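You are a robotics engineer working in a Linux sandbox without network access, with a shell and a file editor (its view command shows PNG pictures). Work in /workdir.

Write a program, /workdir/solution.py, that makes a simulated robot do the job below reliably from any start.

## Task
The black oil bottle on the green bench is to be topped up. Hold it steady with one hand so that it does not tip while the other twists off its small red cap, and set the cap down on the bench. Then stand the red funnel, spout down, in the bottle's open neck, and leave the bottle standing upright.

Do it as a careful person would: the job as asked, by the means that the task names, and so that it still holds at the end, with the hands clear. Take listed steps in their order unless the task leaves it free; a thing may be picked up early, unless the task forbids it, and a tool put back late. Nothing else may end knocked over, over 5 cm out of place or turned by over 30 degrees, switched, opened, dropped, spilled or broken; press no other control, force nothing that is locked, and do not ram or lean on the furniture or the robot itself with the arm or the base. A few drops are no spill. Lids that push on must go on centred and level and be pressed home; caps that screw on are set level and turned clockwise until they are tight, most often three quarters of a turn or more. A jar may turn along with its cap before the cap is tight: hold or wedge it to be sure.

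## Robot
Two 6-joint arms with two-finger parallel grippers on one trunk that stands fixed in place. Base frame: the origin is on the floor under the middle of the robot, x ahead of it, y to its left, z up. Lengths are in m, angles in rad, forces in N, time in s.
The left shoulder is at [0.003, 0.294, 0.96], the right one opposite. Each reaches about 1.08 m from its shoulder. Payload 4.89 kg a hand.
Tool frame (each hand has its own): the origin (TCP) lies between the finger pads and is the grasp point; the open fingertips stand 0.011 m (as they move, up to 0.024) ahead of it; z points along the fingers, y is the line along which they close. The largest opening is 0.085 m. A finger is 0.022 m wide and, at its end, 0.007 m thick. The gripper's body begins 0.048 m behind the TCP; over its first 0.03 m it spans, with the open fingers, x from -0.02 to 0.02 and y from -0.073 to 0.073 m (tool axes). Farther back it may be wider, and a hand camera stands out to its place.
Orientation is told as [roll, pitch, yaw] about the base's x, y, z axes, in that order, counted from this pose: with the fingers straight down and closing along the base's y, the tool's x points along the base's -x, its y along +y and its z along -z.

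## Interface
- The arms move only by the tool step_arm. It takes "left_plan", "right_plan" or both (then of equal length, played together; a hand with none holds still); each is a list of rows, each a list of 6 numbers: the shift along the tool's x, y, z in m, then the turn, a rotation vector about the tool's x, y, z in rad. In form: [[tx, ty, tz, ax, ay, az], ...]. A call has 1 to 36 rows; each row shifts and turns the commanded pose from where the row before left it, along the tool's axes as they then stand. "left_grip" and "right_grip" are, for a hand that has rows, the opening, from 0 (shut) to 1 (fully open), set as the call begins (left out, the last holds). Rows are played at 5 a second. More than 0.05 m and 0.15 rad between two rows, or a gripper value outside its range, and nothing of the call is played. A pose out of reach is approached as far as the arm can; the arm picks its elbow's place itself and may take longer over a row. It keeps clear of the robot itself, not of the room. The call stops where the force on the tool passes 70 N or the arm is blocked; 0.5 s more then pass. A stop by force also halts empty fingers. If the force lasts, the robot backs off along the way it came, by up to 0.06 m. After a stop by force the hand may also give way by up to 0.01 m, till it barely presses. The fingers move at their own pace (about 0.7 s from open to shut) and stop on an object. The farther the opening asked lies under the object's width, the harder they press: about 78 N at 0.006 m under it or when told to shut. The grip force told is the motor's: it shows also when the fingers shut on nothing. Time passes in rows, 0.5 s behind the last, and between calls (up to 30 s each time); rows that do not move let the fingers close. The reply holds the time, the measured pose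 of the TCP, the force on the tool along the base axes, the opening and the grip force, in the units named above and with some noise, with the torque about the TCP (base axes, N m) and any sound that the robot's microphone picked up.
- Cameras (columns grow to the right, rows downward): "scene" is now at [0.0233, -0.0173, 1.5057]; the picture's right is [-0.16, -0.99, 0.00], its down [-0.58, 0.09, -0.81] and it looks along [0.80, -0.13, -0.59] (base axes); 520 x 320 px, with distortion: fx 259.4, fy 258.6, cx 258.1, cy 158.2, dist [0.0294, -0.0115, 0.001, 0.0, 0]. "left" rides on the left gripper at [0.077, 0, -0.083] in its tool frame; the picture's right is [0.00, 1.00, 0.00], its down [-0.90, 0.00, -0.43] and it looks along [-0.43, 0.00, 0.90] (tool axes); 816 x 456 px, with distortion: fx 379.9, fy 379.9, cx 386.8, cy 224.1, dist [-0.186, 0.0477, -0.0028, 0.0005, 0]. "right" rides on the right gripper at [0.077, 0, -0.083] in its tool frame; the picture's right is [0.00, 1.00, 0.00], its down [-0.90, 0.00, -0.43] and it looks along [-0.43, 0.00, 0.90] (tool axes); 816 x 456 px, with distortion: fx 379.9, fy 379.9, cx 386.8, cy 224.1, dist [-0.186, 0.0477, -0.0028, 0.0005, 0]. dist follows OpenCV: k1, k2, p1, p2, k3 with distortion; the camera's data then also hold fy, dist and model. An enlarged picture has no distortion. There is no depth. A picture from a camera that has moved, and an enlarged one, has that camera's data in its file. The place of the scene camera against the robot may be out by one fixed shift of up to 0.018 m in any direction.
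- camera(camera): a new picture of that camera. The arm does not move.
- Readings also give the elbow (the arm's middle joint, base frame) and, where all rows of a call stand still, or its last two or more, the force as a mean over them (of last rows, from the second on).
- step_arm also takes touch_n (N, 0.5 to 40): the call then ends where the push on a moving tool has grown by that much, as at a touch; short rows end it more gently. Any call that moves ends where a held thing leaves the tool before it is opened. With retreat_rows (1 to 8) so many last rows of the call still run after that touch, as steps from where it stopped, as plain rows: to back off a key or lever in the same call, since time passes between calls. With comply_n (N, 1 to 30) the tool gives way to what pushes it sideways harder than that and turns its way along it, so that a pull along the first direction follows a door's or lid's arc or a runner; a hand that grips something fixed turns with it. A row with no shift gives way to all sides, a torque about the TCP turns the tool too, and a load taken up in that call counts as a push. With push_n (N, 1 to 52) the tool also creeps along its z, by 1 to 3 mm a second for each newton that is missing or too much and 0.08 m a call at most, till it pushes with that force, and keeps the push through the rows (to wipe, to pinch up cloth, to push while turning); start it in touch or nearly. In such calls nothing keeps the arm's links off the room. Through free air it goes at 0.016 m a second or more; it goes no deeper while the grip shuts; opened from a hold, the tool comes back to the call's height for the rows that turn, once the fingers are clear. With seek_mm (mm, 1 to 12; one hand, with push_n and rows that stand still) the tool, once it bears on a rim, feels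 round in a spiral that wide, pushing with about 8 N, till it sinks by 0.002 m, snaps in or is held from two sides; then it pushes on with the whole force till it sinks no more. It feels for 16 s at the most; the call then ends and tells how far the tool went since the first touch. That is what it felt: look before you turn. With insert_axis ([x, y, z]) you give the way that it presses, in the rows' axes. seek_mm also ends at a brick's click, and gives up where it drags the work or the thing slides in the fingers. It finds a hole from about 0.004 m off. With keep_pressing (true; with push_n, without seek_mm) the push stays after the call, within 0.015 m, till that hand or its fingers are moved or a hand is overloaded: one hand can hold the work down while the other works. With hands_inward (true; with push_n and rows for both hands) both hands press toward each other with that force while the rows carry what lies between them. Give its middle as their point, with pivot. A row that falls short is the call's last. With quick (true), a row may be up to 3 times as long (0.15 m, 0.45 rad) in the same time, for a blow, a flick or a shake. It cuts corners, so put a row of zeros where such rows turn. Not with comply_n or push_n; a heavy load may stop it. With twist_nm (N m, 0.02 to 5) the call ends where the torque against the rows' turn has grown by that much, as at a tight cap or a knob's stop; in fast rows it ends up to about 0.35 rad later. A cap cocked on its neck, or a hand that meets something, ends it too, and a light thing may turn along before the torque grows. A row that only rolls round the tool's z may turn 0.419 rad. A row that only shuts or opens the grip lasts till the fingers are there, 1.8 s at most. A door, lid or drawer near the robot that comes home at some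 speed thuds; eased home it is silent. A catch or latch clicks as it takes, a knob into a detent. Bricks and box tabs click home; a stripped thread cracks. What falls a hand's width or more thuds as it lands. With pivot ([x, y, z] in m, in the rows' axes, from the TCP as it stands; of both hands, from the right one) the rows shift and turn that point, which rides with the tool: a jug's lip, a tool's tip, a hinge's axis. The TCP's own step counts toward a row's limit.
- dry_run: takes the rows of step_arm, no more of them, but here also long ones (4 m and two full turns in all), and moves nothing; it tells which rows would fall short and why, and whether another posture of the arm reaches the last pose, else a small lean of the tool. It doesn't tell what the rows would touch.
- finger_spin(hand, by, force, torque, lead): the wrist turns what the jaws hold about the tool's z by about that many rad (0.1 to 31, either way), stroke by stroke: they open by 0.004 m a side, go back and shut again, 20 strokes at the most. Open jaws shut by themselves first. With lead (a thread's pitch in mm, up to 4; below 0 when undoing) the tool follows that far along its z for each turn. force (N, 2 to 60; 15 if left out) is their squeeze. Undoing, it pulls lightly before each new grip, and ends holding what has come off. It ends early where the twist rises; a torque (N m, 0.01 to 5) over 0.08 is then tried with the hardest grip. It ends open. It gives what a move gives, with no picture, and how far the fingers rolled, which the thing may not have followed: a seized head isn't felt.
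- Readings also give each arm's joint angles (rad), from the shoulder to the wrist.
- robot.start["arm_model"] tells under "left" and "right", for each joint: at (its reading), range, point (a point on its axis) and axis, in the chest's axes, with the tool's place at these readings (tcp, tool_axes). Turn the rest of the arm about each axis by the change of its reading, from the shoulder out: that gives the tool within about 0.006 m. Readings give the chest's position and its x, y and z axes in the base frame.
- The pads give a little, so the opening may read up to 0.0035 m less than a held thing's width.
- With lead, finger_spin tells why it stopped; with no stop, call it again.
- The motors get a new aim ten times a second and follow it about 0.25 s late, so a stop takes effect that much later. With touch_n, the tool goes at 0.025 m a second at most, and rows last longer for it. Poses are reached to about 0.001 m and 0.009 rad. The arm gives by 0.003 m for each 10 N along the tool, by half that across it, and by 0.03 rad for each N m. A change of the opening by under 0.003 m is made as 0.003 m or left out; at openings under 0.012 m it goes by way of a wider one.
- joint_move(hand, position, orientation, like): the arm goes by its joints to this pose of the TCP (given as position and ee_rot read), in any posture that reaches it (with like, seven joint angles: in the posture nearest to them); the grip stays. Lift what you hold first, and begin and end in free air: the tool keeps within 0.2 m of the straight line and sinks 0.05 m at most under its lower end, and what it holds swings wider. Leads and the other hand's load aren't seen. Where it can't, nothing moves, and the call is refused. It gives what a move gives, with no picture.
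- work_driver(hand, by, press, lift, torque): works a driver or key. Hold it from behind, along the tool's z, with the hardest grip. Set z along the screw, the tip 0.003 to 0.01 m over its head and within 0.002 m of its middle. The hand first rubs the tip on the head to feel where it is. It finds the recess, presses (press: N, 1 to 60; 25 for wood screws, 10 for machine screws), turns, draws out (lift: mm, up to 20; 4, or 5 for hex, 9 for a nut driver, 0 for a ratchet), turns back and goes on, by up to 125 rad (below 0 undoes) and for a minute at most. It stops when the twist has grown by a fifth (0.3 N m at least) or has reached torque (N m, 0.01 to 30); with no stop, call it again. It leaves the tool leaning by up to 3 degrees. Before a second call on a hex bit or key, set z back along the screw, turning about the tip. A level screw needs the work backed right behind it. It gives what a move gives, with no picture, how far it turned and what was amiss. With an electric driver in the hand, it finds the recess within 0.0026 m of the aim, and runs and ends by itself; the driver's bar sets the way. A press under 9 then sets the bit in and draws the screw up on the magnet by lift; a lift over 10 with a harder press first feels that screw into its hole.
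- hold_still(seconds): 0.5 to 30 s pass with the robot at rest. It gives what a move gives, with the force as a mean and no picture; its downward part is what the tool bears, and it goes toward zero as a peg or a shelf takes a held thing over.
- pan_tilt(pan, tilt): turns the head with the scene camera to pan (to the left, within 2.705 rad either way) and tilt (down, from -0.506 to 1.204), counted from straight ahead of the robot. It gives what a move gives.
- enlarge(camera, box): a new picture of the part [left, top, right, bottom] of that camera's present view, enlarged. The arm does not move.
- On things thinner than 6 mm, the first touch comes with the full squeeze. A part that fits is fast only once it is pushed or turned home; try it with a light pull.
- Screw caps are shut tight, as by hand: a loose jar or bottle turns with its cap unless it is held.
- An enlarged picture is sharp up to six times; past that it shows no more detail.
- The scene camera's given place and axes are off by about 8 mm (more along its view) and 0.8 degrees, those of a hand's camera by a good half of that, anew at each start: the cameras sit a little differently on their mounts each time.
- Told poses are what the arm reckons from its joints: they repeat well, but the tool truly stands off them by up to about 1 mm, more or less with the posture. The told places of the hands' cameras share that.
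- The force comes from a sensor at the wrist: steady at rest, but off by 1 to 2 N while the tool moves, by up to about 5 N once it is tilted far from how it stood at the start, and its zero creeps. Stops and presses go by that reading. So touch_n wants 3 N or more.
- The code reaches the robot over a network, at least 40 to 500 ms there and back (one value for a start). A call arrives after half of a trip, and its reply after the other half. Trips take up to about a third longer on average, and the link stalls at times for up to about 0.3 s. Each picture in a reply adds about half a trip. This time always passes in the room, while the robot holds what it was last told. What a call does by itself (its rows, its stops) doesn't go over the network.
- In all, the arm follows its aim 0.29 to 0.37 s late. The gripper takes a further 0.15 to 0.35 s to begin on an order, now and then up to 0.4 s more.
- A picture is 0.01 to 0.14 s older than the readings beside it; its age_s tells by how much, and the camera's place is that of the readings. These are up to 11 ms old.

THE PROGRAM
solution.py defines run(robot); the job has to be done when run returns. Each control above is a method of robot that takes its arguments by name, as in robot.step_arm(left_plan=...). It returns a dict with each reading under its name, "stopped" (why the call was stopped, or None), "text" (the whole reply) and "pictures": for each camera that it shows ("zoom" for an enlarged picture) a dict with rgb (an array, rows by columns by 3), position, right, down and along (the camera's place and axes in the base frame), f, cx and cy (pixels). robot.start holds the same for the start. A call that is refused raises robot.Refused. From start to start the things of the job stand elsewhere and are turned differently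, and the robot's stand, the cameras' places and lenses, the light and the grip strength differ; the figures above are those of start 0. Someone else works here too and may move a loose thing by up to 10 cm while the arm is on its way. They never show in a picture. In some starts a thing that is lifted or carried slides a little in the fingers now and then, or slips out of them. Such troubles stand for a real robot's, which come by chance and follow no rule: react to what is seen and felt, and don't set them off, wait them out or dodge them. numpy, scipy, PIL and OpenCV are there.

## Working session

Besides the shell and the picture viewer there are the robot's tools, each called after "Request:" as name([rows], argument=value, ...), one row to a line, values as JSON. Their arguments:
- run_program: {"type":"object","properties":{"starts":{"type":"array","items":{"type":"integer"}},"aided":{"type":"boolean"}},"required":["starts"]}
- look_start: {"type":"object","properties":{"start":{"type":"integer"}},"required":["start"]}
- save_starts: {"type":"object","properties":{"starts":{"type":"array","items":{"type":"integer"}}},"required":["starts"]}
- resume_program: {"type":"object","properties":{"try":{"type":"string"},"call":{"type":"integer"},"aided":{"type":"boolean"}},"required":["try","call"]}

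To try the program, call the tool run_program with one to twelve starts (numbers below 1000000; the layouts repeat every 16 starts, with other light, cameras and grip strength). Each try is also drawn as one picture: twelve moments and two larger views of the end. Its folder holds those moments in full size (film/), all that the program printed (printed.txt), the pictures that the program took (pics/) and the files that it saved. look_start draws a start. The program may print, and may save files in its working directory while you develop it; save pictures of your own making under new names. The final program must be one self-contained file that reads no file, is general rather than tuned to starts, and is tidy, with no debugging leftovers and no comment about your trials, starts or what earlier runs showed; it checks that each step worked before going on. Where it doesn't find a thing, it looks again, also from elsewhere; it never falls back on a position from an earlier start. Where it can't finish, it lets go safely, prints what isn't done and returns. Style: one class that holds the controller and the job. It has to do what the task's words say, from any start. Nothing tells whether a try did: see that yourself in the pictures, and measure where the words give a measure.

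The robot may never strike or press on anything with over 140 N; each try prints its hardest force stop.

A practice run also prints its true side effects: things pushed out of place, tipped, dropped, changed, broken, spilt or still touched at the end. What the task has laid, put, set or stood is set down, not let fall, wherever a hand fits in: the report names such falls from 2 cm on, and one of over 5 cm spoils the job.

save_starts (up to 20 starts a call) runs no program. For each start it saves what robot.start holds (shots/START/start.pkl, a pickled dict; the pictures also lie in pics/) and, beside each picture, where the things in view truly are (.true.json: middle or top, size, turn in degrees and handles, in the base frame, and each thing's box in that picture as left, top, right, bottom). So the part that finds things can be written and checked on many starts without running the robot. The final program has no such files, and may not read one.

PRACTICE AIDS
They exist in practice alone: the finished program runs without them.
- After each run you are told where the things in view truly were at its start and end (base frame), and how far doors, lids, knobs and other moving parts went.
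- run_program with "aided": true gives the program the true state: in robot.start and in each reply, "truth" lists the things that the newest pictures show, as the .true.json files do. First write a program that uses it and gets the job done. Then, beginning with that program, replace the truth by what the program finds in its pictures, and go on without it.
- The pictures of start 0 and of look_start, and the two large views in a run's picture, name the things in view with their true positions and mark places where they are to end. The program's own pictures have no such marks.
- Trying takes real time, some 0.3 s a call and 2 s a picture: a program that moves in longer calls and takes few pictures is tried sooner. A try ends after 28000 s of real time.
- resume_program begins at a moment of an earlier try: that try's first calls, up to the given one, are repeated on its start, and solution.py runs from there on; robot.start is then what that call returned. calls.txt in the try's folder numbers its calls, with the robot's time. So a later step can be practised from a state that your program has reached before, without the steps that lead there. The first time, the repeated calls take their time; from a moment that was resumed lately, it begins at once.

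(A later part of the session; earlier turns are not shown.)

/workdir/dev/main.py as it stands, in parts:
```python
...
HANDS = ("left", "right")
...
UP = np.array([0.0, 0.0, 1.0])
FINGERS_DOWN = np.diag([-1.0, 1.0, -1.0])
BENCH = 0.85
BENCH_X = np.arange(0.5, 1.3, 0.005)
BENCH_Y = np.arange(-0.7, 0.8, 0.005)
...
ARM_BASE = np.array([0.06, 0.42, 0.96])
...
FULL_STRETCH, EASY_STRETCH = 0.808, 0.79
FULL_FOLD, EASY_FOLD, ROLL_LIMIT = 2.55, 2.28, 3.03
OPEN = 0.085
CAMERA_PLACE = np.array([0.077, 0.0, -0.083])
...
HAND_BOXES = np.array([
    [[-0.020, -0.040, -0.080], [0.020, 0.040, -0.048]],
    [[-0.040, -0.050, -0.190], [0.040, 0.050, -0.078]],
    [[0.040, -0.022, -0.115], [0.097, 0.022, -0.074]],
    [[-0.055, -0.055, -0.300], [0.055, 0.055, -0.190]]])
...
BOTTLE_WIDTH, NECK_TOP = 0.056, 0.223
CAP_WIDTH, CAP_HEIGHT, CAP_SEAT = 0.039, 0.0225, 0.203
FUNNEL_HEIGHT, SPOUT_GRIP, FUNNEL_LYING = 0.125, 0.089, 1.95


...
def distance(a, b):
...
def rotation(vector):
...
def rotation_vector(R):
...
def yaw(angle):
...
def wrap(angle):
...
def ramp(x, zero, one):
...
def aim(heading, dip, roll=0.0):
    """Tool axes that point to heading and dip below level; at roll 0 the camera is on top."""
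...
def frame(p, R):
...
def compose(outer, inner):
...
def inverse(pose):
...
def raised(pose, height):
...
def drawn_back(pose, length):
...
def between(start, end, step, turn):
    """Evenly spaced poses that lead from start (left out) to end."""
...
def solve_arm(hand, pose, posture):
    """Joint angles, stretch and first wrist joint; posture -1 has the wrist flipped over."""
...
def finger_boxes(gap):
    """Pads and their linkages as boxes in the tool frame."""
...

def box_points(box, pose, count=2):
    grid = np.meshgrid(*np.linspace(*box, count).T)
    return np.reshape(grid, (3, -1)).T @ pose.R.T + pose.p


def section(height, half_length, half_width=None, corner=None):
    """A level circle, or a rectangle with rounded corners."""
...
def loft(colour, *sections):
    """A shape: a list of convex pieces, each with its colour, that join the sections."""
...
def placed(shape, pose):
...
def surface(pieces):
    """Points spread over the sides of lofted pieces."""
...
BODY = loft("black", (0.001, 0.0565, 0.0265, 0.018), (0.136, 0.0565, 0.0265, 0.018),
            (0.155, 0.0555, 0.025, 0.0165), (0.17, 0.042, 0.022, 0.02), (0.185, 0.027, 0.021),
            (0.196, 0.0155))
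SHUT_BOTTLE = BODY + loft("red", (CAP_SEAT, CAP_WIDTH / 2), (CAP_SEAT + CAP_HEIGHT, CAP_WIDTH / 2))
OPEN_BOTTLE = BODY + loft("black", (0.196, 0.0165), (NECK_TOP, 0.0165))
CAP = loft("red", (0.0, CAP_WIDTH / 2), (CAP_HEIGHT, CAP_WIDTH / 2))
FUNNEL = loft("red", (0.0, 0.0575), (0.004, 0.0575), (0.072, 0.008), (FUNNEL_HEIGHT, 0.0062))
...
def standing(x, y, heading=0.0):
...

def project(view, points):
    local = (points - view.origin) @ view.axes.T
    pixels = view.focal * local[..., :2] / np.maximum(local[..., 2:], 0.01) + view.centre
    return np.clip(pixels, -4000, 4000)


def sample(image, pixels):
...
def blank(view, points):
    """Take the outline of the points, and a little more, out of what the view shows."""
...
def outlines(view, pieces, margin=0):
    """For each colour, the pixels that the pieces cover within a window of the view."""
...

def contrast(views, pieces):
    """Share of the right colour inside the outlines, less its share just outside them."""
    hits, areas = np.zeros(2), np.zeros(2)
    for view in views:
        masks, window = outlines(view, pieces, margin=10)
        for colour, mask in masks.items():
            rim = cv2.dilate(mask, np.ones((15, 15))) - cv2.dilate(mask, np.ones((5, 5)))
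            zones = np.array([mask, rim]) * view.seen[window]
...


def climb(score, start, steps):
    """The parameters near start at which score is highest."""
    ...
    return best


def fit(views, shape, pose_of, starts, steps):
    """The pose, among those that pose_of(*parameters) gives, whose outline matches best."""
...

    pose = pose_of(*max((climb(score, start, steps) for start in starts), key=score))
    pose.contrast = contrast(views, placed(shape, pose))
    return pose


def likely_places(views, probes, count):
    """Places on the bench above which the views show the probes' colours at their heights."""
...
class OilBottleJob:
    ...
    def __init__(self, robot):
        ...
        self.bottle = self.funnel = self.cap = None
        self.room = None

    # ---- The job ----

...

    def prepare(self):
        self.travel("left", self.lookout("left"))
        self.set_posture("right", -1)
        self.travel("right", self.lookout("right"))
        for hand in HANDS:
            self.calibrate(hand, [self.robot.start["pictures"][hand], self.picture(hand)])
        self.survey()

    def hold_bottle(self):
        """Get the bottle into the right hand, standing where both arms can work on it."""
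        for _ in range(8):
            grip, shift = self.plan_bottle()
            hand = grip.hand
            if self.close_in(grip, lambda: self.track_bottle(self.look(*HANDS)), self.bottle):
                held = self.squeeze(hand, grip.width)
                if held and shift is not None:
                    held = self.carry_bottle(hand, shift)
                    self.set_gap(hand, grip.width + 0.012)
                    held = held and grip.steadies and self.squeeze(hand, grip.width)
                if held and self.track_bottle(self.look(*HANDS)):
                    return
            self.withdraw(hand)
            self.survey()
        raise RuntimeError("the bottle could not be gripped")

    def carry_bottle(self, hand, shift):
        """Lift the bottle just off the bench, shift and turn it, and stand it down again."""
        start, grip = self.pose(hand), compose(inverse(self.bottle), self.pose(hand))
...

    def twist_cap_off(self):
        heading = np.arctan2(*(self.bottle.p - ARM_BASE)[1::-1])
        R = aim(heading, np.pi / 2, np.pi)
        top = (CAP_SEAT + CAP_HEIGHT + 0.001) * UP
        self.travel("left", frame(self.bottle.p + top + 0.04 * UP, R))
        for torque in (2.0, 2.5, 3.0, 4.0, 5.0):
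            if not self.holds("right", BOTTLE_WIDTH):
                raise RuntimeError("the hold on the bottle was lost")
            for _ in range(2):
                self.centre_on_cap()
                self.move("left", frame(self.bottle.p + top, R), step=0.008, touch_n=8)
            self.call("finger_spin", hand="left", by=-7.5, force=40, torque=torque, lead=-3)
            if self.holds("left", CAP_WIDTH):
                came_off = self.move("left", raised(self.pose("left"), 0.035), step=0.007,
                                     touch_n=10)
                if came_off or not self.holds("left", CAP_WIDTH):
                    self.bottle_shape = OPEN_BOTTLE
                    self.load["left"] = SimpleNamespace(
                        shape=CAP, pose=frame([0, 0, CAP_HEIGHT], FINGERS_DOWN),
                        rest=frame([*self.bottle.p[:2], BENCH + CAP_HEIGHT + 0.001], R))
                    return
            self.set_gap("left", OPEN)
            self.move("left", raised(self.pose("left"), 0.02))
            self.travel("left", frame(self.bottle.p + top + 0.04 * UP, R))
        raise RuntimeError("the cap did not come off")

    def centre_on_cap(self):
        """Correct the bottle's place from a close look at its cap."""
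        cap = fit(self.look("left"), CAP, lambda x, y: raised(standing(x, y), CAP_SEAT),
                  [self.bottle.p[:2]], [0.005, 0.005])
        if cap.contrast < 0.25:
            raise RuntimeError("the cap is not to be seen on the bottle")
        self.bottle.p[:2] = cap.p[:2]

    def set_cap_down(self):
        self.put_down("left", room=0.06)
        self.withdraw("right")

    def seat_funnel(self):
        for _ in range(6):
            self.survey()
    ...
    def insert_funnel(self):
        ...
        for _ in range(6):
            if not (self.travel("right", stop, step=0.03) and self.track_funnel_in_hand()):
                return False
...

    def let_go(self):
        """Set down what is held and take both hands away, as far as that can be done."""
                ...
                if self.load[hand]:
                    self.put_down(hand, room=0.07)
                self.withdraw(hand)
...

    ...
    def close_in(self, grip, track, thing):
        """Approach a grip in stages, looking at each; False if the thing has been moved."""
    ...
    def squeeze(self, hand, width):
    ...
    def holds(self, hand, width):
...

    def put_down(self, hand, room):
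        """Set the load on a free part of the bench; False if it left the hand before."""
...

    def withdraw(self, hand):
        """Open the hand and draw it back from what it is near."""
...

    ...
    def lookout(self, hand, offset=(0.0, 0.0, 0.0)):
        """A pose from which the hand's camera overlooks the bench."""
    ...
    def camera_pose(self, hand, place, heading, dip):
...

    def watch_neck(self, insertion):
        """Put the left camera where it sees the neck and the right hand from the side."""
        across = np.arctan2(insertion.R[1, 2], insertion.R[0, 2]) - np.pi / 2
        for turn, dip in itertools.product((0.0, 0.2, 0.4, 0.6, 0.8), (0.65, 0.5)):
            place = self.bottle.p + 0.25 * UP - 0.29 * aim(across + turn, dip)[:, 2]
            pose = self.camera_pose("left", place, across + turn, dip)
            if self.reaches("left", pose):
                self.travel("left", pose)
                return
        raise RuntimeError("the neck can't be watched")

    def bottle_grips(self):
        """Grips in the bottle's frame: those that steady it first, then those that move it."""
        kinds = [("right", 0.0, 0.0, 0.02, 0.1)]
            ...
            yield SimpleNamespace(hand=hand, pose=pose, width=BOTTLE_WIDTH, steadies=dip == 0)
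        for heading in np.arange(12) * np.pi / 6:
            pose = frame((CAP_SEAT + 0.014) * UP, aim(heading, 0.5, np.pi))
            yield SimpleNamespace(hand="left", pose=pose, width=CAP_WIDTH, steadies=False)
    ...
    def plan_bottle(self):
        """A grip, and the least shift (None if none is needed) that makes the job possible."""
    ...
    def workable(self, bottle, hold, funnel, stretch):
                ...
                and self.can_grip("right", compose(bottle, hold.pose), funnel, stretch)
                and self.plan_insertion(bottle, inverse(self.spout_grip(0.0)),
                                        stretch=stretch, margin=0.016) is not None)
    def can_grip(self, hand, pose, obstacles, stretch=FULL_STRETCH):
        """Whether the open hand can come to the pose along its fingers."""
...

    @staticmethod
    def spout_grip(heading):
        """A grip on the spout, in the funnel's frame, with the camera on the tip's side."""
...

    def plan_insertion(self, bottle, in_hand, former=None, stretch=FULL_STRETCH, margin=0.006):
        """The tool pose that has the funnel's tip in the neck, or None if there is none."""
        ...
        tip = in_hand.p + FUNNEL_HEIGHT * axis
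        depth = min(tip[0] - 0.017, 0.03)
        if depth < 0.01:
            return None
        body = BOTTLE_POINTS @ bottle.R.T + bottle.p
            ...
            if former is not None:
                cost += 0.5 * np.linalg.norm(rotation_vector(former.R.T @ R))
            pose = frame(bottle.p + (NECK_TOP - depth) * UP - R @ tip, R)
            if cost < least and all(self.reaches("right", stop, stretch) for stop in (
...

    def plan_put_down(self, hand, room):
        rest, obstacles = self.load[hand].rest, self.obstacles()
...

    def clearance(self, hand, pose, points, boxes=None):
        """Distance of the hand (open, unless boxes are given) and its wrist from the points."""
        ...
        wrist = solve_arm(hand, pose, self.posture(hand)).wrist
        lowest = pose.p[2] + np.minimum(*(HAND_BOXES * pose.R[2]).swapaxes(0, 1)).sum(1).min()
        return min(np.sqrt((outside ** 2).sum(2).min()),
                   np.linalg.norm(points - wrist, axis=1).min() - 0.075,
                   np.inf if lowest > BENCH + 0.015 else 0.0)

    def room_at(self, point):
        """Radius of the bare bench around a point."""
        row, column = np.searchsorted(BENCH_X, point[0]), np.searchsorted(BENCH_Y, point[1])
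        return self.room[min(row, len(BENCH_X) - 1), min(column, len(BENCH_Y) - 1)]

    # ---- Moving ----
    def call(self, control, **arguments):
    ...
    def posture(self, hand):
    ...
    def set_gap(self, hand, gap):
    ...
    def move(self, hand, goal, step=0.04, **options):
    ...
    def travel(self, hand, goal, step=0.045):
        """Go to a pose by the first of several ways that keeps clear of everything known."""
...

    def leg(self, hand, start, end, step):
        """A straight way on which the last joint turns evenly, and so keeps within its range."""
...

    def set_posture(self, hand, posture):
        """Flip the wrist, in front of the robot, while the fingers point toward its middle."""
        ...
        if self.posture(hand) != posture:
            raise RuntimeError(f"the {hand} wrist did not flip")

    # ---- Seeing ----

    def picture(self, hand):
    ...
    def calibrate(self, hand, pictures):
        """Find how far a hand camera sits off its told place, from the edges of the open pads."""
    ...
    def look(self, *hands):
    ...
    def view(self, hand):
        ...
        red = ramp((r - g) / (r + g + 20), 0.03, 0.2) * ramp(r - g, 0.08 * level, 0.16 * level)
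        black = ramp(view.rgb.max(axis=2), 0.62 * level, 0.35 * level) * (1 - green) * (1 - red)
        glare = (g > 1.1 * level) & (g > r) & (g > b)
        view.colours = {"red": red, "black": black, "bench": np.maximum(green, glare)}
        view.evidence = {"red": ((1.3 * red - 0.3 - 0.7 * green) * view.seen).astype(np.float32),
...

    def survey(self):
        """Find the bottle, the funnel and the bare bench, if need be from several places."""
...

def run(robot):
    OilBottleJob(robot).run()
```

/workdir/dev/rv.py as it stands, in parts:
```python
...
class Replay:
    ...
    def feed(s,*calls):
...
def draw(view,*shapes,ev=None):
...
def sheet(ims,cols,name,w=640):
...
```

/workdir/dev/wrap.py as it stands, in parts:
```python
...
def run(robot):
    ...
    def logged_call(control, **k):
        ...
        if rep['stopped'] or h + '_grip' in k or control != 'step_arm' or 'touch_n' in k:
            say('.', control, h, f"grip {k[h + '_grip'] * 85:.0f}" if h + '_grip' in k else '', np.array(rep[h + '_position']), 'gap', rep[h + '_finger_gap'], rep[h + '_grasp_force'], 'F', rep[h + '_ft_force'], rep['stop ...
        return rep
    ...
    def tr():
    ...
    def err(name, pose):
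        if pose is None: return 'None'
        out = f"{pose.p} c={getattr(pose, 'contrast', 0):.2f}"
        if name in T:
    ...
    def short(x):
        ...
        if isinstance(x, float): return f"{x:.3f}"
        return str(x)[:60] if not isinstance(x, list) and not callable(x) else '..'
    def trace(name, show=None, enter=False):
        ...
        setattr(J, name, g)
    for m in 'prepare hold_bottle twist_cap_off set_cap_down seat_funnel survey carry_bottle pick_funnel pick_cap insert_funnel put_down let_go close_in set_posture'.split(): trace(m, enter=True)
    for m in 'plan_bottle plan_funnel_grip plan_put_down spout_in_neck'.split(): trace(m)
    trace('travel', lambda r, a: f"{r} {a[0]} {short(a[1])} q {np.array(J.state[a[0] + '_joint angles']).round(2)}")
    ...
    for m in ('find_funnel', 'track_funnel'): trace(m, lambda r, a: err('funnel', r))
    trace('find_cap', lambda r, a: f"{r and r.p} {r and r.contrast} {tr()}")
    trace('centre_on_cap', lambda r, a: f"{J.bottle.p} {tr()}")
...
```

```bash
cd /workdir && cp dev/main.py dev/main_v1.py && python3 - <<'E'
s=open('dev/main.py').read()
def sub(a,b,new):
    global s
    i=s.index(a); j=s.index(b,i); s=s[:i]+new+s[j:]
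def rep(a,b):
    global s
    assert s.count(a)==1,(a,s.count(a)); s=s.replace(a,b)

rep('''FULL_FOLD, EASY_FOLD, ROLL_LIMIT = 2.55, 2.28, 3.03
''','''FULL_BEND, EASY_BEND, ROLL_LIMIT = (0.15, 2.55), (0.3, 2.28), 3.03
''')
rep('''FUNNEL_HEIGHT, SPOUT_GRIP, FUNNEL_LYING = 0.125, 0.089, 1.95
''','''FUNNEL_HEIGHT, FUNNEL_REACH, FUNNEL_SEAT, SPOUT_GRIP = 0.125, 0.08, 0.067, 0.089
''')
rep('''def project(view, points):''','''def lying(x, y, heading):
    """The funnel resting on its rim and the tip of its spout, which points to heading."""
    R = aim(heading, 0.39)
    return frame(np.array([x, y, BENCH + 0.04]) - 0.035 * R[:, 2], R)


def seated(bottle, sink=0.0, nod=0.0, lean=0.0):
    """The funnel sitting in the bottle's neck."""
    neck = frame(bottle.p + (NECK_TOP - sink) * UP, FINGERS_DOWN @ rotation([nod, lean, 0.0]))
    return drawn_back(neck, FUNNEL_SEAT)


def project(view, points):''')
sub('def contrast(views','def climb(','''def coverage(views, pieces):
    """Share of the right colour inside the outlines, and its share just outside them."""
    hits, areas = np.zeros(2), np.zeros(2)
    for view in views:
        masks, window = outlines(view, pieces, margin=10)
        for colour, mask in masks.items():
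            rim = cv2.dilate(mask, np.ones((15, 15))) - cv2.dilate(mask, np.ones((5, 5)))
            zones = np.array([mask, rim]) * view.seen[window]
            hits += (zones * view.colours[colour][window]).sum(axis=(1, 2))
            areas += zones.sum(axis=(1, 2))
    return hits / areas if areas.min() > 150 else np.zeros(2)


''')
rep('''    pose.contrast = contrast(views, placed(shape, pose))
    return pose
''','''    pose.cover, outside = coverage(views, placed(shape, pose))
    pose.contrast = pose.cover - outside
    return pose


def clearest(fits, least):
    return max((pose for pose in fits if pose.contrast > least), key=lambda pose: pose.contrast,
               default=None)
''')
rep('''        self.room = None

''','''        self.measured_foot = self.room = None

''')
sub('    def prepare(self)','    def carry_bottle(','''    def prepare(self):
        self.travel("left", self.lookout("left"))
        self.set_posture("right", -1)
        for hand in HANDS:
            self.calibrate(hand, [self.robot.start["pictures"][hand], self.picture(hand)])
        self.survey()

    def hold_bottle(self):
        """Get the bottle into the right hand, standing where both arms can work on it."""
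        self.set_posture("right", -1)
        self.measured_foot = None
        for _ in range(8):
            grip, shift = self.plan_bottle()
            hand = grip.hand
            if self.close_in(grip, lambda: self.track_bottle(self.look(*HANDS)), self.bottle):
                held = self.squeeze(hand, grip.width)
                if held and shift is not None:
                    held = self.carry_bottle(hand, shift)
                    self.set_gap(hand, grip.width + 0.012)
                    held = held and grip.steadies and self.squeeze(hand, grip.width)
                if held and self.track_bottle(self.look(*HANDS)):
                    return
            self.withdraw(hand)
            self.survey()
        raise RuntimeError("the bottle could not be gripped")

''')
sub('    def twist_cap_off(self)','    def let_go(','''    def twist_cap_off(self):
        R = aim(np.arctan2(*(self.bottle.p - ARM_BASE)[1::-1]), np.pi / 2, np.pi)
        top = (CAP_SEAT + CAP_HEIGHT - 0.001) * UP
        for torque in (2.0, 2.5, 3.0, 4.0, 5.0):
            if not self.holds("right", BOTTLE_WIDTH):
                raise RuntimeError("the hold on the bottle was lost")
            self.travel("left", frame(self.bottle.p + top + 0.042 * UP, R))
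            for _ in range(2):
                if not self.centre_on_cap():
                    if self.measured_foot is None:
                        raise RuntimeError("the cap is not to be seen on the bottle")
                    self.bottle_shape = OPEN_BOTTLE
                    return
                self.move("left", frame(self.bottle.p + top, R), step=0.008, touch_n=8)
            self.call("finger_spin", hand="left", by=-7.5, force=40, torque=torque, lead=-3)
            if self.holds("left", CAP_WIDTH) and self.lift_cap():
                self.bottle_shape = OPEN_BOTTLE
                return
            self.set_gap("left", OPEN)
            self.move("left", frame(self.bottle.p + top + 0.042 * UP, self.pose("left").R))
        raise RuntimeError("the cap did not come off")

    def lift_cap(self):
        here = self.pose("left")
        if self.move("left", raised(here, 0.035), step=0.007, touch_n=10) and self.laden("left"):
            self.load["left"] = SimpleNamespace(
                shape=CAP, pose=frame([0, 0, CAP_HEIGHT], FINGERS_DOWN),
                rest=frame([*here.p[:2], BENCH + CAP_HEIGHT], here.R))
        return self.load["left"] is not None

    def set_cap_down(self):
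        """Set the cap down; if it slips out on the way, pick it up and set it down anew."""
        for _ in range(4):
            placed_well = self.load["left"] and self.put_down("left")
            self.withdraw("right")
            if placed_well and self.track_cap():
                return
            self.cap = self.search(self.find_cap, "cap")
            grip = self.plan_cap_grip()
            if grip is None:
                print("The cap slipped out and rests on the bench where no hand gets at it.")
                return
            if self.close_in(grip, self.track_cap, self.cap) and self.grasp(grip, CAP):
                self.cap = None
                self.lift_cap()
            if not self.load["left"]:
                self.withdraw("left")
        raise RuntimeError("the cap keeps slipping")

    def seat_funnel(self):
        self.survey()
        for _ in range(8):
            self.set_posture("right", -1 if self.funnel.R[2, 2] > 0.5 else 1)
            grip = self.plan_funnel_grip()
            goal = self.plan_insertion(self.bottle, inverse(grip.pose))
            if goal is None:
                self.hold_bottle()
            else:
                backdrop = self.watch_neck(goal)
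                if self.close_in(grip, self.track_funnel, self.funnel) and self.grasp(grip, FUNNEL):
                    self.funnel = None
                    if not (self.turn_over(goal) and self.insert_funnel(goal, backdrop)):
                        self.put_down("right")
            self.withdraw("right")
            self.survey()
            if self.funnel.p[2] > BENCH + NECK_TOP:
                return
        raise RuntimeError("the funnel does not stand in the neck")

    def turn_over(self, goal):
        """Lift the funnel and turn its spout down, low over an open part of the bench."""
        here, spot = self.pose("right"), self.plan_put_down("right")
        self.load["right"].rest = spot
        turned = self.rolled("right", raised(spot, TURNING_HEIGHT - spot.p[2]),
                             0.85 * self.roll("right", goal))
        return (self.move("right", raised(here, 0.065), step=0.015)
                and self.travel("right", turned, step=0.03))

    def insert_funnel(self, goal, backdrop):
        """Lower the spout into the neck and let go; False if the funnel is still in hand."""
        load, stop = self.load["right"], drawn_back(raised(goal, 0.04), 0.08)
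        for _ in range(8):
            if not (self.travel("right", stop, step=0.03) and self.track_insertion(backdrop)):
                return False
            goal = self.plan_insertion(self.bottle, load.pose, goal)
            if goal is None:
                return False
            stop = raised(goal, 0.04)
            if distance(stop.p, self.pose("right").p) > 0.005:
                continue
            self.move("right", raised(goal, 0.035))
            self.move("right", goal, step=0.004, touch_n=4)
            if self.track_insertion(backdrop) and self.spout_is_in_neck():
                for gap in (0.021, 0.027, 0.035, 0.045, 0.055, 0.065, 0.075, OPEN):
                    self.set_gap("right", gap)
                self.load["right"], self.funnel = None, seated(self.bottle)
                return True
            self.measured_foot = None
            self.move("right", stop, step=0.01)
        return False

    def spout_is_in_neck(self):
        funnel = compose(self.pose("right"), self.load["right"].pose)
        tip = drawn_back(funnel, -FUNNEL_HEIGHT).p - self.bottle.p
        return np.hypot(*tip[:2]) < 0.01 and tip[2] < NECK_TOP - 0.005

''')
rep('''                    self.put_down(hand, room=0.07)''','''                    self.put_down(hand)''')
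sub('    def put_down(self','    def withdraw(','''    def laden(self, hand):
        return 0.006 < self.gap(hand) and self.state[hand + "_grasp_force"] > 5

    def grasp(self, grip, shape):
        """Shut the hand on the cap or the funnel's spout, and note what it then carries."""
        self.set_gap(grip.hand, grip.width + 0.012)
        self.set_gap(grip.hand, 0.0)
        held = self.laden(grip.hand) and self.gap(grip.hand) < grip.width + 0.006
        if held:
            self.load[grip.hand] = SimpleNamespace(shape=shape, pose=inverse(grip.pose),
                                                   rest=self.pose(grip.hand))
        return held

    def put_down(self, hand):
        """Set the load on a free part of the bench; False if it left the hand before."""
        load = self.load[hand]
        if self.laden(hand):
            spot = self.plan_put_down(hand)
            stops = [raised(spot, 0.045)]
            if load.shape is FUNNEL:
                stops.insert(0, self.rolled(hand, raised(spot, TURNING_HEIGHT - spot.p[2]),
                                            0.85 * self.roll(hand, self.pose(hand))))
            if all(self.travel(hand, stop, step=0.03) for stop in stops):
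                self.move(hand, raised(spot, -0.02), step=0.004, touch_n=4)
            elif self.laden(hand):
                raise RuntimeError("the way to the bench is blocked")
        landed = self.laden(hand)
        if landed and load.shape is CAP:
            self.cap = standing(*self.pose(hand).p[:2])
        self.load[hand] = None
        self.set_gap(hand, self.gap(hand) + 0.008)
        self.withdraw(hand)
        return landed

''')
rep('''BENCH_X = np''','''TURNING_HEIGHT = BENCH + 0.17
BENCH_X = np''')
sub('    def watch_neck(','    def bottle_grips(','''    def watch_neck(self, insertion):
        """Aim the left camera at the neck from the side; tell which pixels are red already."""
        across = np.arctan2(insertion.R[1, 2], insertion.R[0, 2]) - np.pi / 2
        target = self.bottle.p + 0.3 * UP - 0.03 * insertion.R[:, 2]
        for turn, dip in itertools.product((0.0, 0.2, 0.4, 0.6, 0.8), (0.6, 0.45)):
            place = target - 0.32 * aim(across + turn, dip)[:, 2]
            pose = self.camera_pose("left", place, across + turn, dip)
            if self.reaches("left", pose) and self.travel("left", pose):
                red = self.view("left").colours["red"] > 0.3
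                return cv2.dilate(red.astype(np.uint8), np.ones((5, 5))) > 0
        raise RuntimeError("the neck can't be watched")

''')
rep('''        for heading in np.arange(12) * np.pi / 6:
            pose = frame((CAP_SEAT''','''        for heading in np.arange(12 if self.bottle_shape is SHUT_BOTTLE else 0) * np.pi / 6:
            pose = frame((CAP_SEAT''')
sub('''    @staticmethod
    def spout_grip(''','    def plan_insertion(','''    def plan_cap_grip(self):
        obstacles = self.obstacles(without=CAP)
        for dip, heading in itertools.product((np.pi / 2, 1.2, 0.9), (0.0, -0.8, 0.8, -1.5, 1.5)):
            grip = frame((0.026 + 0.003 * np.cos(dip)) * UP, aim(heading, dip, np.pi))
            if self.can_grip("left", compose(self.cap, grip), obstacles):
                return SimpleNamespace(hand="left", pose=grip, width=CAP_WIDTH)
        return None

    @staticmethod
    def spout_grip(heading=0.0, dip=0.1, ahead=0.008):
        """A grip on the spout, in the funnel's frame, with the camera on the tip's side."""
        R = aim(heading, dip)
        return frame(SPOUT_GRIP * UP - ahead * R[:, 2], R)

    def plan_funnel_grip(self):
        obstacles, options = self.obstacles(without=FUNNEL), []
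        for heading, dip, ahead in itertools.product(np.arange(48) * np.pi / 24,
                                                     (0.1, -0.1, -0.3), (0.008, 0.012)):
            grip = self.spout_grip(heading, dip, ahead)
            pose = compose(self.funnel, grip)
            fingers = np.concatenate([finger_boxes(OPEN), finger_boxes(SPOUT_WIDTH)])
            if (lowest(fingers, pose) > BENCH + 0.002 and self.can_grip("right", pose, obstacles)):
                bend = solve_arm("right", pose, self.posture("right")).joints[5]
                room = min(self.clearance("right", pose, obstacles), 0.1)
                cost = abs(abs(bend) - np.pi / 2) - 15 * room - 10 * dip + 50 * ahead
                options.append((cost, grip))
        if not options:
            raise RuntimeError("the funnel's spout is out of reach")
        grip = min(options, key=lambda option: option[0])[1]
        return SimpleNamespace(hand="right", pose=grip, width=SPOUT_WIDTH)

''')
rep('inverse(self.spout_grip(0.0))','inverse(self.spout_grip())')
rep('''FUNNEL_HEIGHT, FUNNEL_REACH, FUNNEL_SEAT, SPOUT_GRIP = 0.125, 0.08, 0.067, 0.089
''','''FUNNEL_HEIGHT, FUNNEL_RADIUS, FUNNEL_SEAT = 0.125, 0.08, 0.067
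SPOUT_GRIP, SPOUT_WIDTH = 0.089, 0.018
''')
rep('''        depth = min(tip[0] - 0.017, 0.03)
        if depth < 0.01:
''','''        depth = min(tip[0] - 0.015, 0.03)
        if depth < 0.007:
''')
rep('''                cost += 0.5 * np.linalg.norm(rotation_vector(former.R.T @ R))
''','''                change = np.linalg.norm(rotation_vector(former.R.T @ R))
                cost += 0.5 * change if change < 0.6 else np.inf
''')
sub('    def plan_put_down(','    def clearance(','''    def plan_put_down(self, hand):
        """A tool pose, near to where the load was taken, that rests it on open bench."""
        rest, obstacles = self.load[hand].rest, self.obstacles()
        spots = [frame(rest.p + [x, y, 0.0], rest.R)
                 for x, y in itertools.product(np.arange(-15, 16) * 0.02, repeat=2)]
        if hand == "left":
            spots = [spot for spot in spots if spot.p[1] > self.bottle.p[1] + 0.1
                     or self.pose("right").p[2] > BENCH + 0.3]
        spots.sort(key=lambda spot: distance(spot.p, rest.p) - 3 * min(self.room_at(spot.p), 0.11))
        for spot in spots:
            stops = spot, raised(spot, TURNING_HEIGHT - spot.p[2])
            if self.room_at(spot.p) > 0.06 and all(
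                    self.reaches(hand, stop) and self.clearance(hand, stop, obstacles) > 0.05
                    for stop in stops):
                return spot
        raise RuntimeError("there is no free place on the bench")

    def reaches(self, hand, pose, stretch=FULL_STRETCH, bends=EASY_BEND):
        arm = solve_arm(hand, pose, self.posture(hand))
        pitch, bend, roll = arm.joints[4:]
        return (0.25 < arm.stretch < stretch and -1.1 < pitch < 4.7 and abs(roll) < ROLL_LIMIT
                and bends[0] < abs(bend) < bends[1] and arm.wrist[2] > BENCH + 0.1)

    def passable(self, hand, poses):
        """Whether the arm can run through the poses without its wrist having to jump."""
        joints = [solve_arm(hand, pose, self.posture(hand)).joints for pose in poses]
        return (all(self.reaches(hand, pose, FULL_STRETCH + 0.005, FULL_BEND) for pose in poses[1:])
                and np.abs(np.diff(joints, axis=0)).max() < 1.0)

    def obstacles(self, without=None):
        things = [(self.bottle_shape, self.bottle), (CAP, self.cap), (FUNNEL, self.funnel)]
        return np.vstack([np.zeros((1, 3))] + [surface(placed(shape, pose)) for shape, pose in things
                                               if pose is not None and shape is not without])

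''')
rep('''        lowest = pose.p[2] + np.minimum(*(HAND_BOXES * pose.R[2]).swapaxes(0, 1)).sum(1).min()
''','')
rep('np.inf if lowest > BENCH','np.inf if lowest(HAND_BOXES, pose) > BENCH')
rep('''def box_points(''','''def lowest(boxes, pose):
    return pose.p[2] + (boxes * pose.R[2]).min(axis=1).sum(axis=1).min()


def box_points(''')
rep('''        return self.room[min(row, len(BENCH_X) - 1), min(column, len(BENCH_Y) - 1)]
''','''        room = self.room[min(row, len(BENCH_X) - 1), min(column, len(BENCH_Y) - 1)]
        if self.funnel is not None:
            room = min(room, distance(point[:2], self.funnel.p[:2]) - FUNNEL_RADIUS)
        return room
''')
sub('    def leg(self','    def set_posture(','''    def roll(self, hand, pose):
        return solve_arm(hand, pose, self.posture(hand)).joints[6]

    def rolled(self, hand, pose, roll):
        """The pose turned about the fingers so that the last joint stands at roll."""
        sense = 1 if hand == "left" else -1
        return frame(pose.p, pose.R @ yaw(sense * (self.roll(hand, pose) - roll)))

    def leg(self, hand, start, end, step):
        """A straight way on which the last joint turns evenly, and so keeps within its range."""
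        coarse = [start] + between(start, end, step, 0.12)
        rolls = np.linspace(self.roll(hand, start), self.roll(hand, end), len(coarse))
        coarse = [self.rolled(hand, pose, roll) for pose, roll in zip(coarse, rolls)]
        return [pose for a, b in zip(coarse, coarse[1:]) for pose in between(a, b, 0.049, 0.135)]

''')
rep('''            raise RuntimeError(f"the {hand} wrist did not flip")
''','''            raise RuntimeError(f"the {hand} wrist did not flip")
        self.travel(hand, self.lookout(hand))
''')
rep('''        black = ramp(view.rgb.max(axis=2), 0.62 * level, 0.35 * level) * (1 - green) * (1 - red)
''','''        black = ramp(view.rgb.max(axis=2), 0.62 * level, 0.35 * level) * (1 - green) * (1 - red)
        red *= ramp((g - b) / np.maximum(r - b, 1), 0.35, 0.26)
''')
sub('    def survey(self)','def run(robot)','''    def search(self, find, name):
        """Look over the bench, if need be from several places, until find has a result."""
        for offset in ((0, 0, 0), (0.05, 0.17, -0.05), (0.07, -0.07, -0.06), (-0.05, 0.1, 0.05)):
            for hand in reversed(HANDS):
                if distance(self.lookout(hand, offset).p, self.pose(hand).p) > 0.02:
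                    self.travel(hand, self.lookout(hand, offset))
            found = find(self.look(*HANDS))
            if found:
                return found
        raise RuntimeError(f"the {name} is not to be seen")

    def survey(self):
        """Find the bottle, the funnel and the bare bench."""
        def find(views):
            funnel = self.find_bottle(views) and self.find_funnel(views)
            if funnel:
                self.funnel = funnel
                self.map_bench(views)
            return funnel

        self.search(find, "upright bottle or the funnel")

    def find_bottle(self, views):
        probes = [("black", 0.02), ("black", 0.13), ("black", 0.16), ("black", 0.18),
                  (self.bottle_shape[-1][0], 0.205)]
        return self.fit_bottle(views, [[(x, y, heading) for heading in np.arange(4) * np.pi / 4]
                                       for x, y in likely_places(views, probes, 3)])

    def track_bottle(self, views):
        heading = np.arctan2(self.bottle.R[1, 0], self.bottle.R[0, 0])
        return self.fit_bottle(views, [[(*self.bottle.p[:2], heading)]])

    def fit_bottle(self, views, guesses):
        """Update the bottle's pose from the best of the guesses; None if none of them fits."""
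        bottle = clearest([fit(views, self.bottle_shape, standing, starts, [0.008, 0.008, 0.2])
                           for starts in guesses], 0.35)
        if bottle:
            self.bottle = bottle
            if self.measured_foot is not None and distance(bottle.p, self.measured_foot) < 0.012:
                bottle.p = 0.7 * self.measured_foot + 0.3 * bottle.p
        return bottle

    def centre_on_cap(self):
        """Measure the bottle's place from a close look at its cap; False if there is none."""
        cap = fit(self.look("left"), CAP, lambda x, y: raised(standing(x, y), CAP_SEAT),
                  [self.bottle.p[:2]], [0.005, 0.005])
        if cap.contrast < 0.25:
            return False
        self.bottle.p = self.measured_foot = cap.p - CAP_SEAT * UP
        return True

    def find_cap(self, views):
        for view, (_, piece) in itertools.product(views, placed(FUNNEL, self.funnel)):
            blank(view, piece)
        return clearest([fit(views, CAP, standing, [place], [0.008, 0.008])
                         for place in likely_places(views, [("red", 0.015)], 25)], 0.55)

    def track_cap(self):
        """Update the place of the cap on the bench; None if it is no longer about there."""
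        cap = clearest([fit(self.look("left"), CAP, standing, [self.cap.p[:2]], [0.006] * 2)], 0.4)
        self.cap = cap or self.cap
        return cap

    def find_funnel(self, views):
        """The funnel's pose: sitting in the neck, standing on its rim or lying on its side."""
        for view, (_, piece) in itertools.product(views, placed(BODY, self.bottle)):
            blank(view, piece)
        if self.bottle_shape is OPEN_BOTTLE:
            funnel = fit(views, FUNNEL, lambda *play: seated(self.bottle, *play), [np.zeros(3)],
                         [0.005, 0.08, 0.08])
            if (funnel.cover > 0.8 and funnel.R[2, 2] < -0.92
                    and abs(funnel.p[2] - seated(self.bottle).p[2]) < 0.02):
                return funnel
        probes = [("red", height) for height in (0.02, 0.04, 0.06)]
        fits = [fit(views, FUNNEL, standing, [place], [0.015, 0.015])
                for place in likely_places(views, probes, 10)]
        for near in sorted(fits, key=lambda pose: pose.contrast)[-2:]:
            starts = [(*near.p[:2], heading) for heading in np.arange(6) * np.pi / 3]
            fits.append(fit(views, FUNNEL, lying, starts, [0.015, 0.015, 0.3]))
        return clearest(fits, 0.68)

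    def track_funnel(self):
        """Update the pose of the funnel on the bench; None if it is no longer about there."""
        near = self.funnel

        def pose_of(x, y, turn=0.0):
            return frame(near.p + [x, y, 0.0], yaw(turn) @ near.R)

        steps = [0.006, 0.006] if near.R[2, 2] > 0.5 else [0.006, 0.006, 0.1]
        funnel = clearest([fit(self.look("right"), FUNNEL, pose_of, [np.zeros(len(steps))], steps)],
                          0.55)
        self.funnel = funnel or near
        return funnel

    def track_insertion(self, backdrop):
        """Update the bottle's pose and how the funnel sits between the pads."""
        if not self.laden("right"):
            return False
        view, tool, load = self.view("left"), self.pose("right"), self.load["right"]
        view.seen[backdrop] = view.evidence["red"][backdrop] = 0

        def pose_of(x, z, turn):
            return compose(tool, compose(frame([x, 0.0, z], rotation([0.0, turn, 0.0])), load.pose))

        funnel = fit([view], FUNNEL, pose_of, [(0, 0, 0), (0, -0.02, 0)], [0.006, 0.006, 0.12])
        load.pose = compose(inverse(tool), funnel)
        before = self.bottle
        if not self.track_bottle([view]) or distance(self.bottle.p, before.p) > 0.012:
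            return funnel.contrast > 0.6 and self.find_bottle([view]) is not None
        return funnel.contrast > 0.6

    def map_bench(self, views):
        """For each point of the bench, the distance to its edge or to the nearest other thing."""
        for view in views:
            blank(view, np.vstack([section(0.0, FUNNEL_RADIUS), section(FUNNEL_HEIGHT, 0.01)])
                  @ self.funnel.R.T + self.funnel.p)
        x, y = np.meshgrid(BENCH_X, BENCH_Y, indexing="ij")
        points = np.dstack([x, y, np.full_like(x, BENCH)])
        seen = np.array([sample(view.seen, project(view, points)) > 0 for view in views])
        green = np.array([sample(view.colours["bench"].astype(np.float32),
                                 project(view, points)) > 0.5 for view in views])
        under = [np.hypot(x - thing.p[0], y - thing.p[1]) < radius
                 for thing, radius in ((self.bottle, 0.08), (self.funnel, 0.11))]
        bare = (seen & green).any(axis=0) | (np.any(under, axis=0) & ~seen.any(axis=0))
        bare = cv2.medianBlur(bare.astype(np.uint8), 5)
        bare[[0, -1]] = bare[:, [0, -1]] = 0
        self.room = cv2.distanceTransform(bare, cv2.DIST_L2, 5) * (BENCH_X[1] - BENCH_X[0])


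''')
rep('''OPEN_BOTTLE = BODY + loft("black", (0.196, 0.0165), (NECK_TOP, 0.0165))''','''OPEN_BOTTLE = BODY + loft("black", (0.196, 0.0165), (NECK_TOP, 0.0165))''')
open('dev/main.py','w').write(s)
w=open('dev/wrap.py').read()
w=w.replace("carry_bottle pick_funnel pick_cap insert_funnel","carry_bottle turn_over watch_neck insert_funnel").replace("plan_put_down spout_in_neck","plan_put_down plan_cap_grip spout_is_in_neck grasp")
w=w.replace("trace('find_cap', lambda r, a: f\"{r and r.p} {r and r.contrast} {tr()}\")","for m in ('find_cap', 'track_cap'): trace(m, lambda r, a: f\"{r and r.p} {r and round(r.contrast, 2)} {tr()}\")")
w=w.replace("track_funnel_in_hand","track_insertion").replace("c={getattr(pose, 'contrast', 0):.2f}","c={getattr(pose, 'contrast', 0):.2f}/{getattr(pose, 'cover', 0):.2f}")
w=w.replace("if not isinstance(x, list) and","if not isinstance(x, (list, np.ndarray)) and").replace("rep['stopped'] or '', tr())","(rep['stopped'] or '').split(';')[0][:90], tr())")
open('dev/wrap.py','w').write(w)
E
cat > /tmp/a.py <<'E'
import sys,re,glob,time; sys.path.insert(0,'dev')
from rv import *
ims=[]
for run in sorted(glob.glob('runs/020_start*')):
    R=Replay(run[5:]); J=R.J
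    calls=[int(l.split()[0]) for l in open(run+'/log.txt') if 'find_funnel' in l and 'RAISED' not in l]
    for c in calls[-(4 if run[-1] in '57' else 1):]:
        R.feed(c-1,c); T=R.truth; vs=J.look('left','right'); J.bottle_shape=OPEN_BOTTLE; t=time.time()
        b=J.find_bottle(vs); f=J.find_funnel(vs); tf=T.get('funnel')
        out=f"{run[5:]} {c} b {b.p[:2]} {b.contrast:.2f}"
        if f:
            e=f.R.T@(np.array(tf['centre'])-f.p)-[0,0,.0625]
            out+=f" f {f.p} c {f.contrast:.2f} cov {f.cover:.2f} rad {np.hypot(*e[:2])*1e3-10:.1f} ax {e[2]*1e3:.1f} tilt {np.degrees(np.arccos(f.R[2,2])):.0f}/{tf['tilt']}"
            if f.R[2,2]<.5 and len(ims)<9: ims+=[draw(v,placed(FUNNEL,f)) for v in vs]
        cp=None
        if f: J.funnel=f; cp=J.find_cap(vs)
        print(out,'cap',cp and (cp.p[:2],round(cp.contrast,2)),T['lid']['centre'],round(time.time()-t,1))
sheet(ims[-6:],2,'/tmp/a.png',700)
E
python3 /tmp/a.py
```

```text
020_start0 54 b [0.801 0.139] 0.66 f [ 0.859 -0.256  0.85 ] c 0.87 cov 0.91 rad -4.6 ax -0.5 tilt 0/0 cap (array([0.761, 0.302]), np.float64(0.85)) [0.759, 0.297, 0.861] 1.1
020_start1 82 b [0.771 0.175] 0.70 f [ 0.787 -0.053  0.85 ] c 0.90 cov 0.93 rad 0.7 ax -0.5 tilt 0/0 cap (array([0.77 , 0.337]), np.float64(0.82)) [0.769, 0.335, 0.861] 1.1
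020_start2 197 b [0.795 0.136] 0.64 f [ 0.742 -0.032  0.85 ] c 0.90 cov 0.93 rad -1.0 ax -0.5 tilt 0/0 cap (array([0.793, 0.295]), np.float64(0.82)) [0.796, 0.294, 0.861] 1.1
020_start3 211 b [0.831 0.23 ] 0.64 f [ 0.837 -0.228  0.85 ] c 0.89 cov 0.92 rad -1.6 ax -0.5 tilt 0/0 cap (array([0.811, 0.409]), np.float64(0.83)) [0.814, 0.409, 0.861] 1.1
020_start4 139 b [0.736 0.328] 0.60 f [0.729 0.332 1.131] c 0.80 cov 0.94 rad 2.6 ax -7.9 tilt 173/171 cap (array([1.208, 0.159]), np.float64(0.69)) [0.772, 0.503, 0.861] 0.7
020_start5 71 b [0.819 0.258] 0.61 f [ 0.794 -0.05   0.85 ] c 0.88 cov 0.92 rad -0.9 ax -0.5 tilt 0/0 cap (array([0.813, 0.414]), np.float64(0.82)) [0.816, 0.415, 0.861] 1.1
020_start5 81 b [0.818 0.258] 0.61 f [ 0.756 -0.092  0.85 ] c 0.88 cov 0.91 rad -1.1 ax -0.5 tilt 0/0 cap (array([0.813, 0.414]), np.float64(0.82)) [0.816, 0.415, 0.861] 1.1
020_start5 122 b [0.819 0.258] 0.57 f [0.82  0.251 1.137] c 0.76 cov 0.94 rad -2.0 ax -2.1 tilt 174/174 cap (array([0.813, 0.414]), np.float64(0.81)) [0.816, 0.415, 0.861] 0.7
020_start5 128 b [0.819 0.258] 0.57 f [0.807 0.264 1.152] c 0.66 cov 0.92 rad -3.2 ax 15.6 tilt 169/174 cap (array([0.815, 0.416]), np.float64(0.88)) [0.816, 0.415, 0.861] 0.6
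020_start6 97 b [0.772 0.233] 0.68 f [0.77  0.231 1.139] c 0.84 cov 0.93 rad 0.2 ax -0.6 tilt 178/179 cap (array([0.772, 0.391]), np.float64(0.86)) [0.77, 0.393, 0.861] 0.6
020_start7 133 b [0.781 0.299] 0.57 f [ 0.864 -0.155  0.903] c 0.80 cov 0.91 rad -4.4 ax -1.5 tilt 112/113 cap (array([0.772, 0.479]), np.float64(0.69)) [0.777, 0.475, 0.861] 1.1
020_start7 139 b [0.772 0.299] 0.53 f [ 0.869 -0.155  0.903] c 0.82 cov 0.90 rad -3.3 ax -3.8 tilt 112/113 cap (array([0.771, 0.478]), np.float64(0.89)) [0.777, 0.475, 0.861] 1.0
020_start7 145 b [0.782 0.301] 0.63 f [ 0.864 -0.155  0.903] c 0.81 cov 0.91 rad -4.0 ax -1.5 tilt 112/113 cap (array([0.773, 0.478]), np.float64(0.72)) [0.777, 0.475, 0.861] 1.1
020_start7 151 b [0.78  0.298] 0.55 f [ 0.865 -0.156  0.903] c 0.80 cov 0.90 rad -4.5 ax -1.4 tilt 112/113 cap (array([0.779, 0.478]), np.float64(0.68)) [0.777, 0.475, 0.861] 1.0
```

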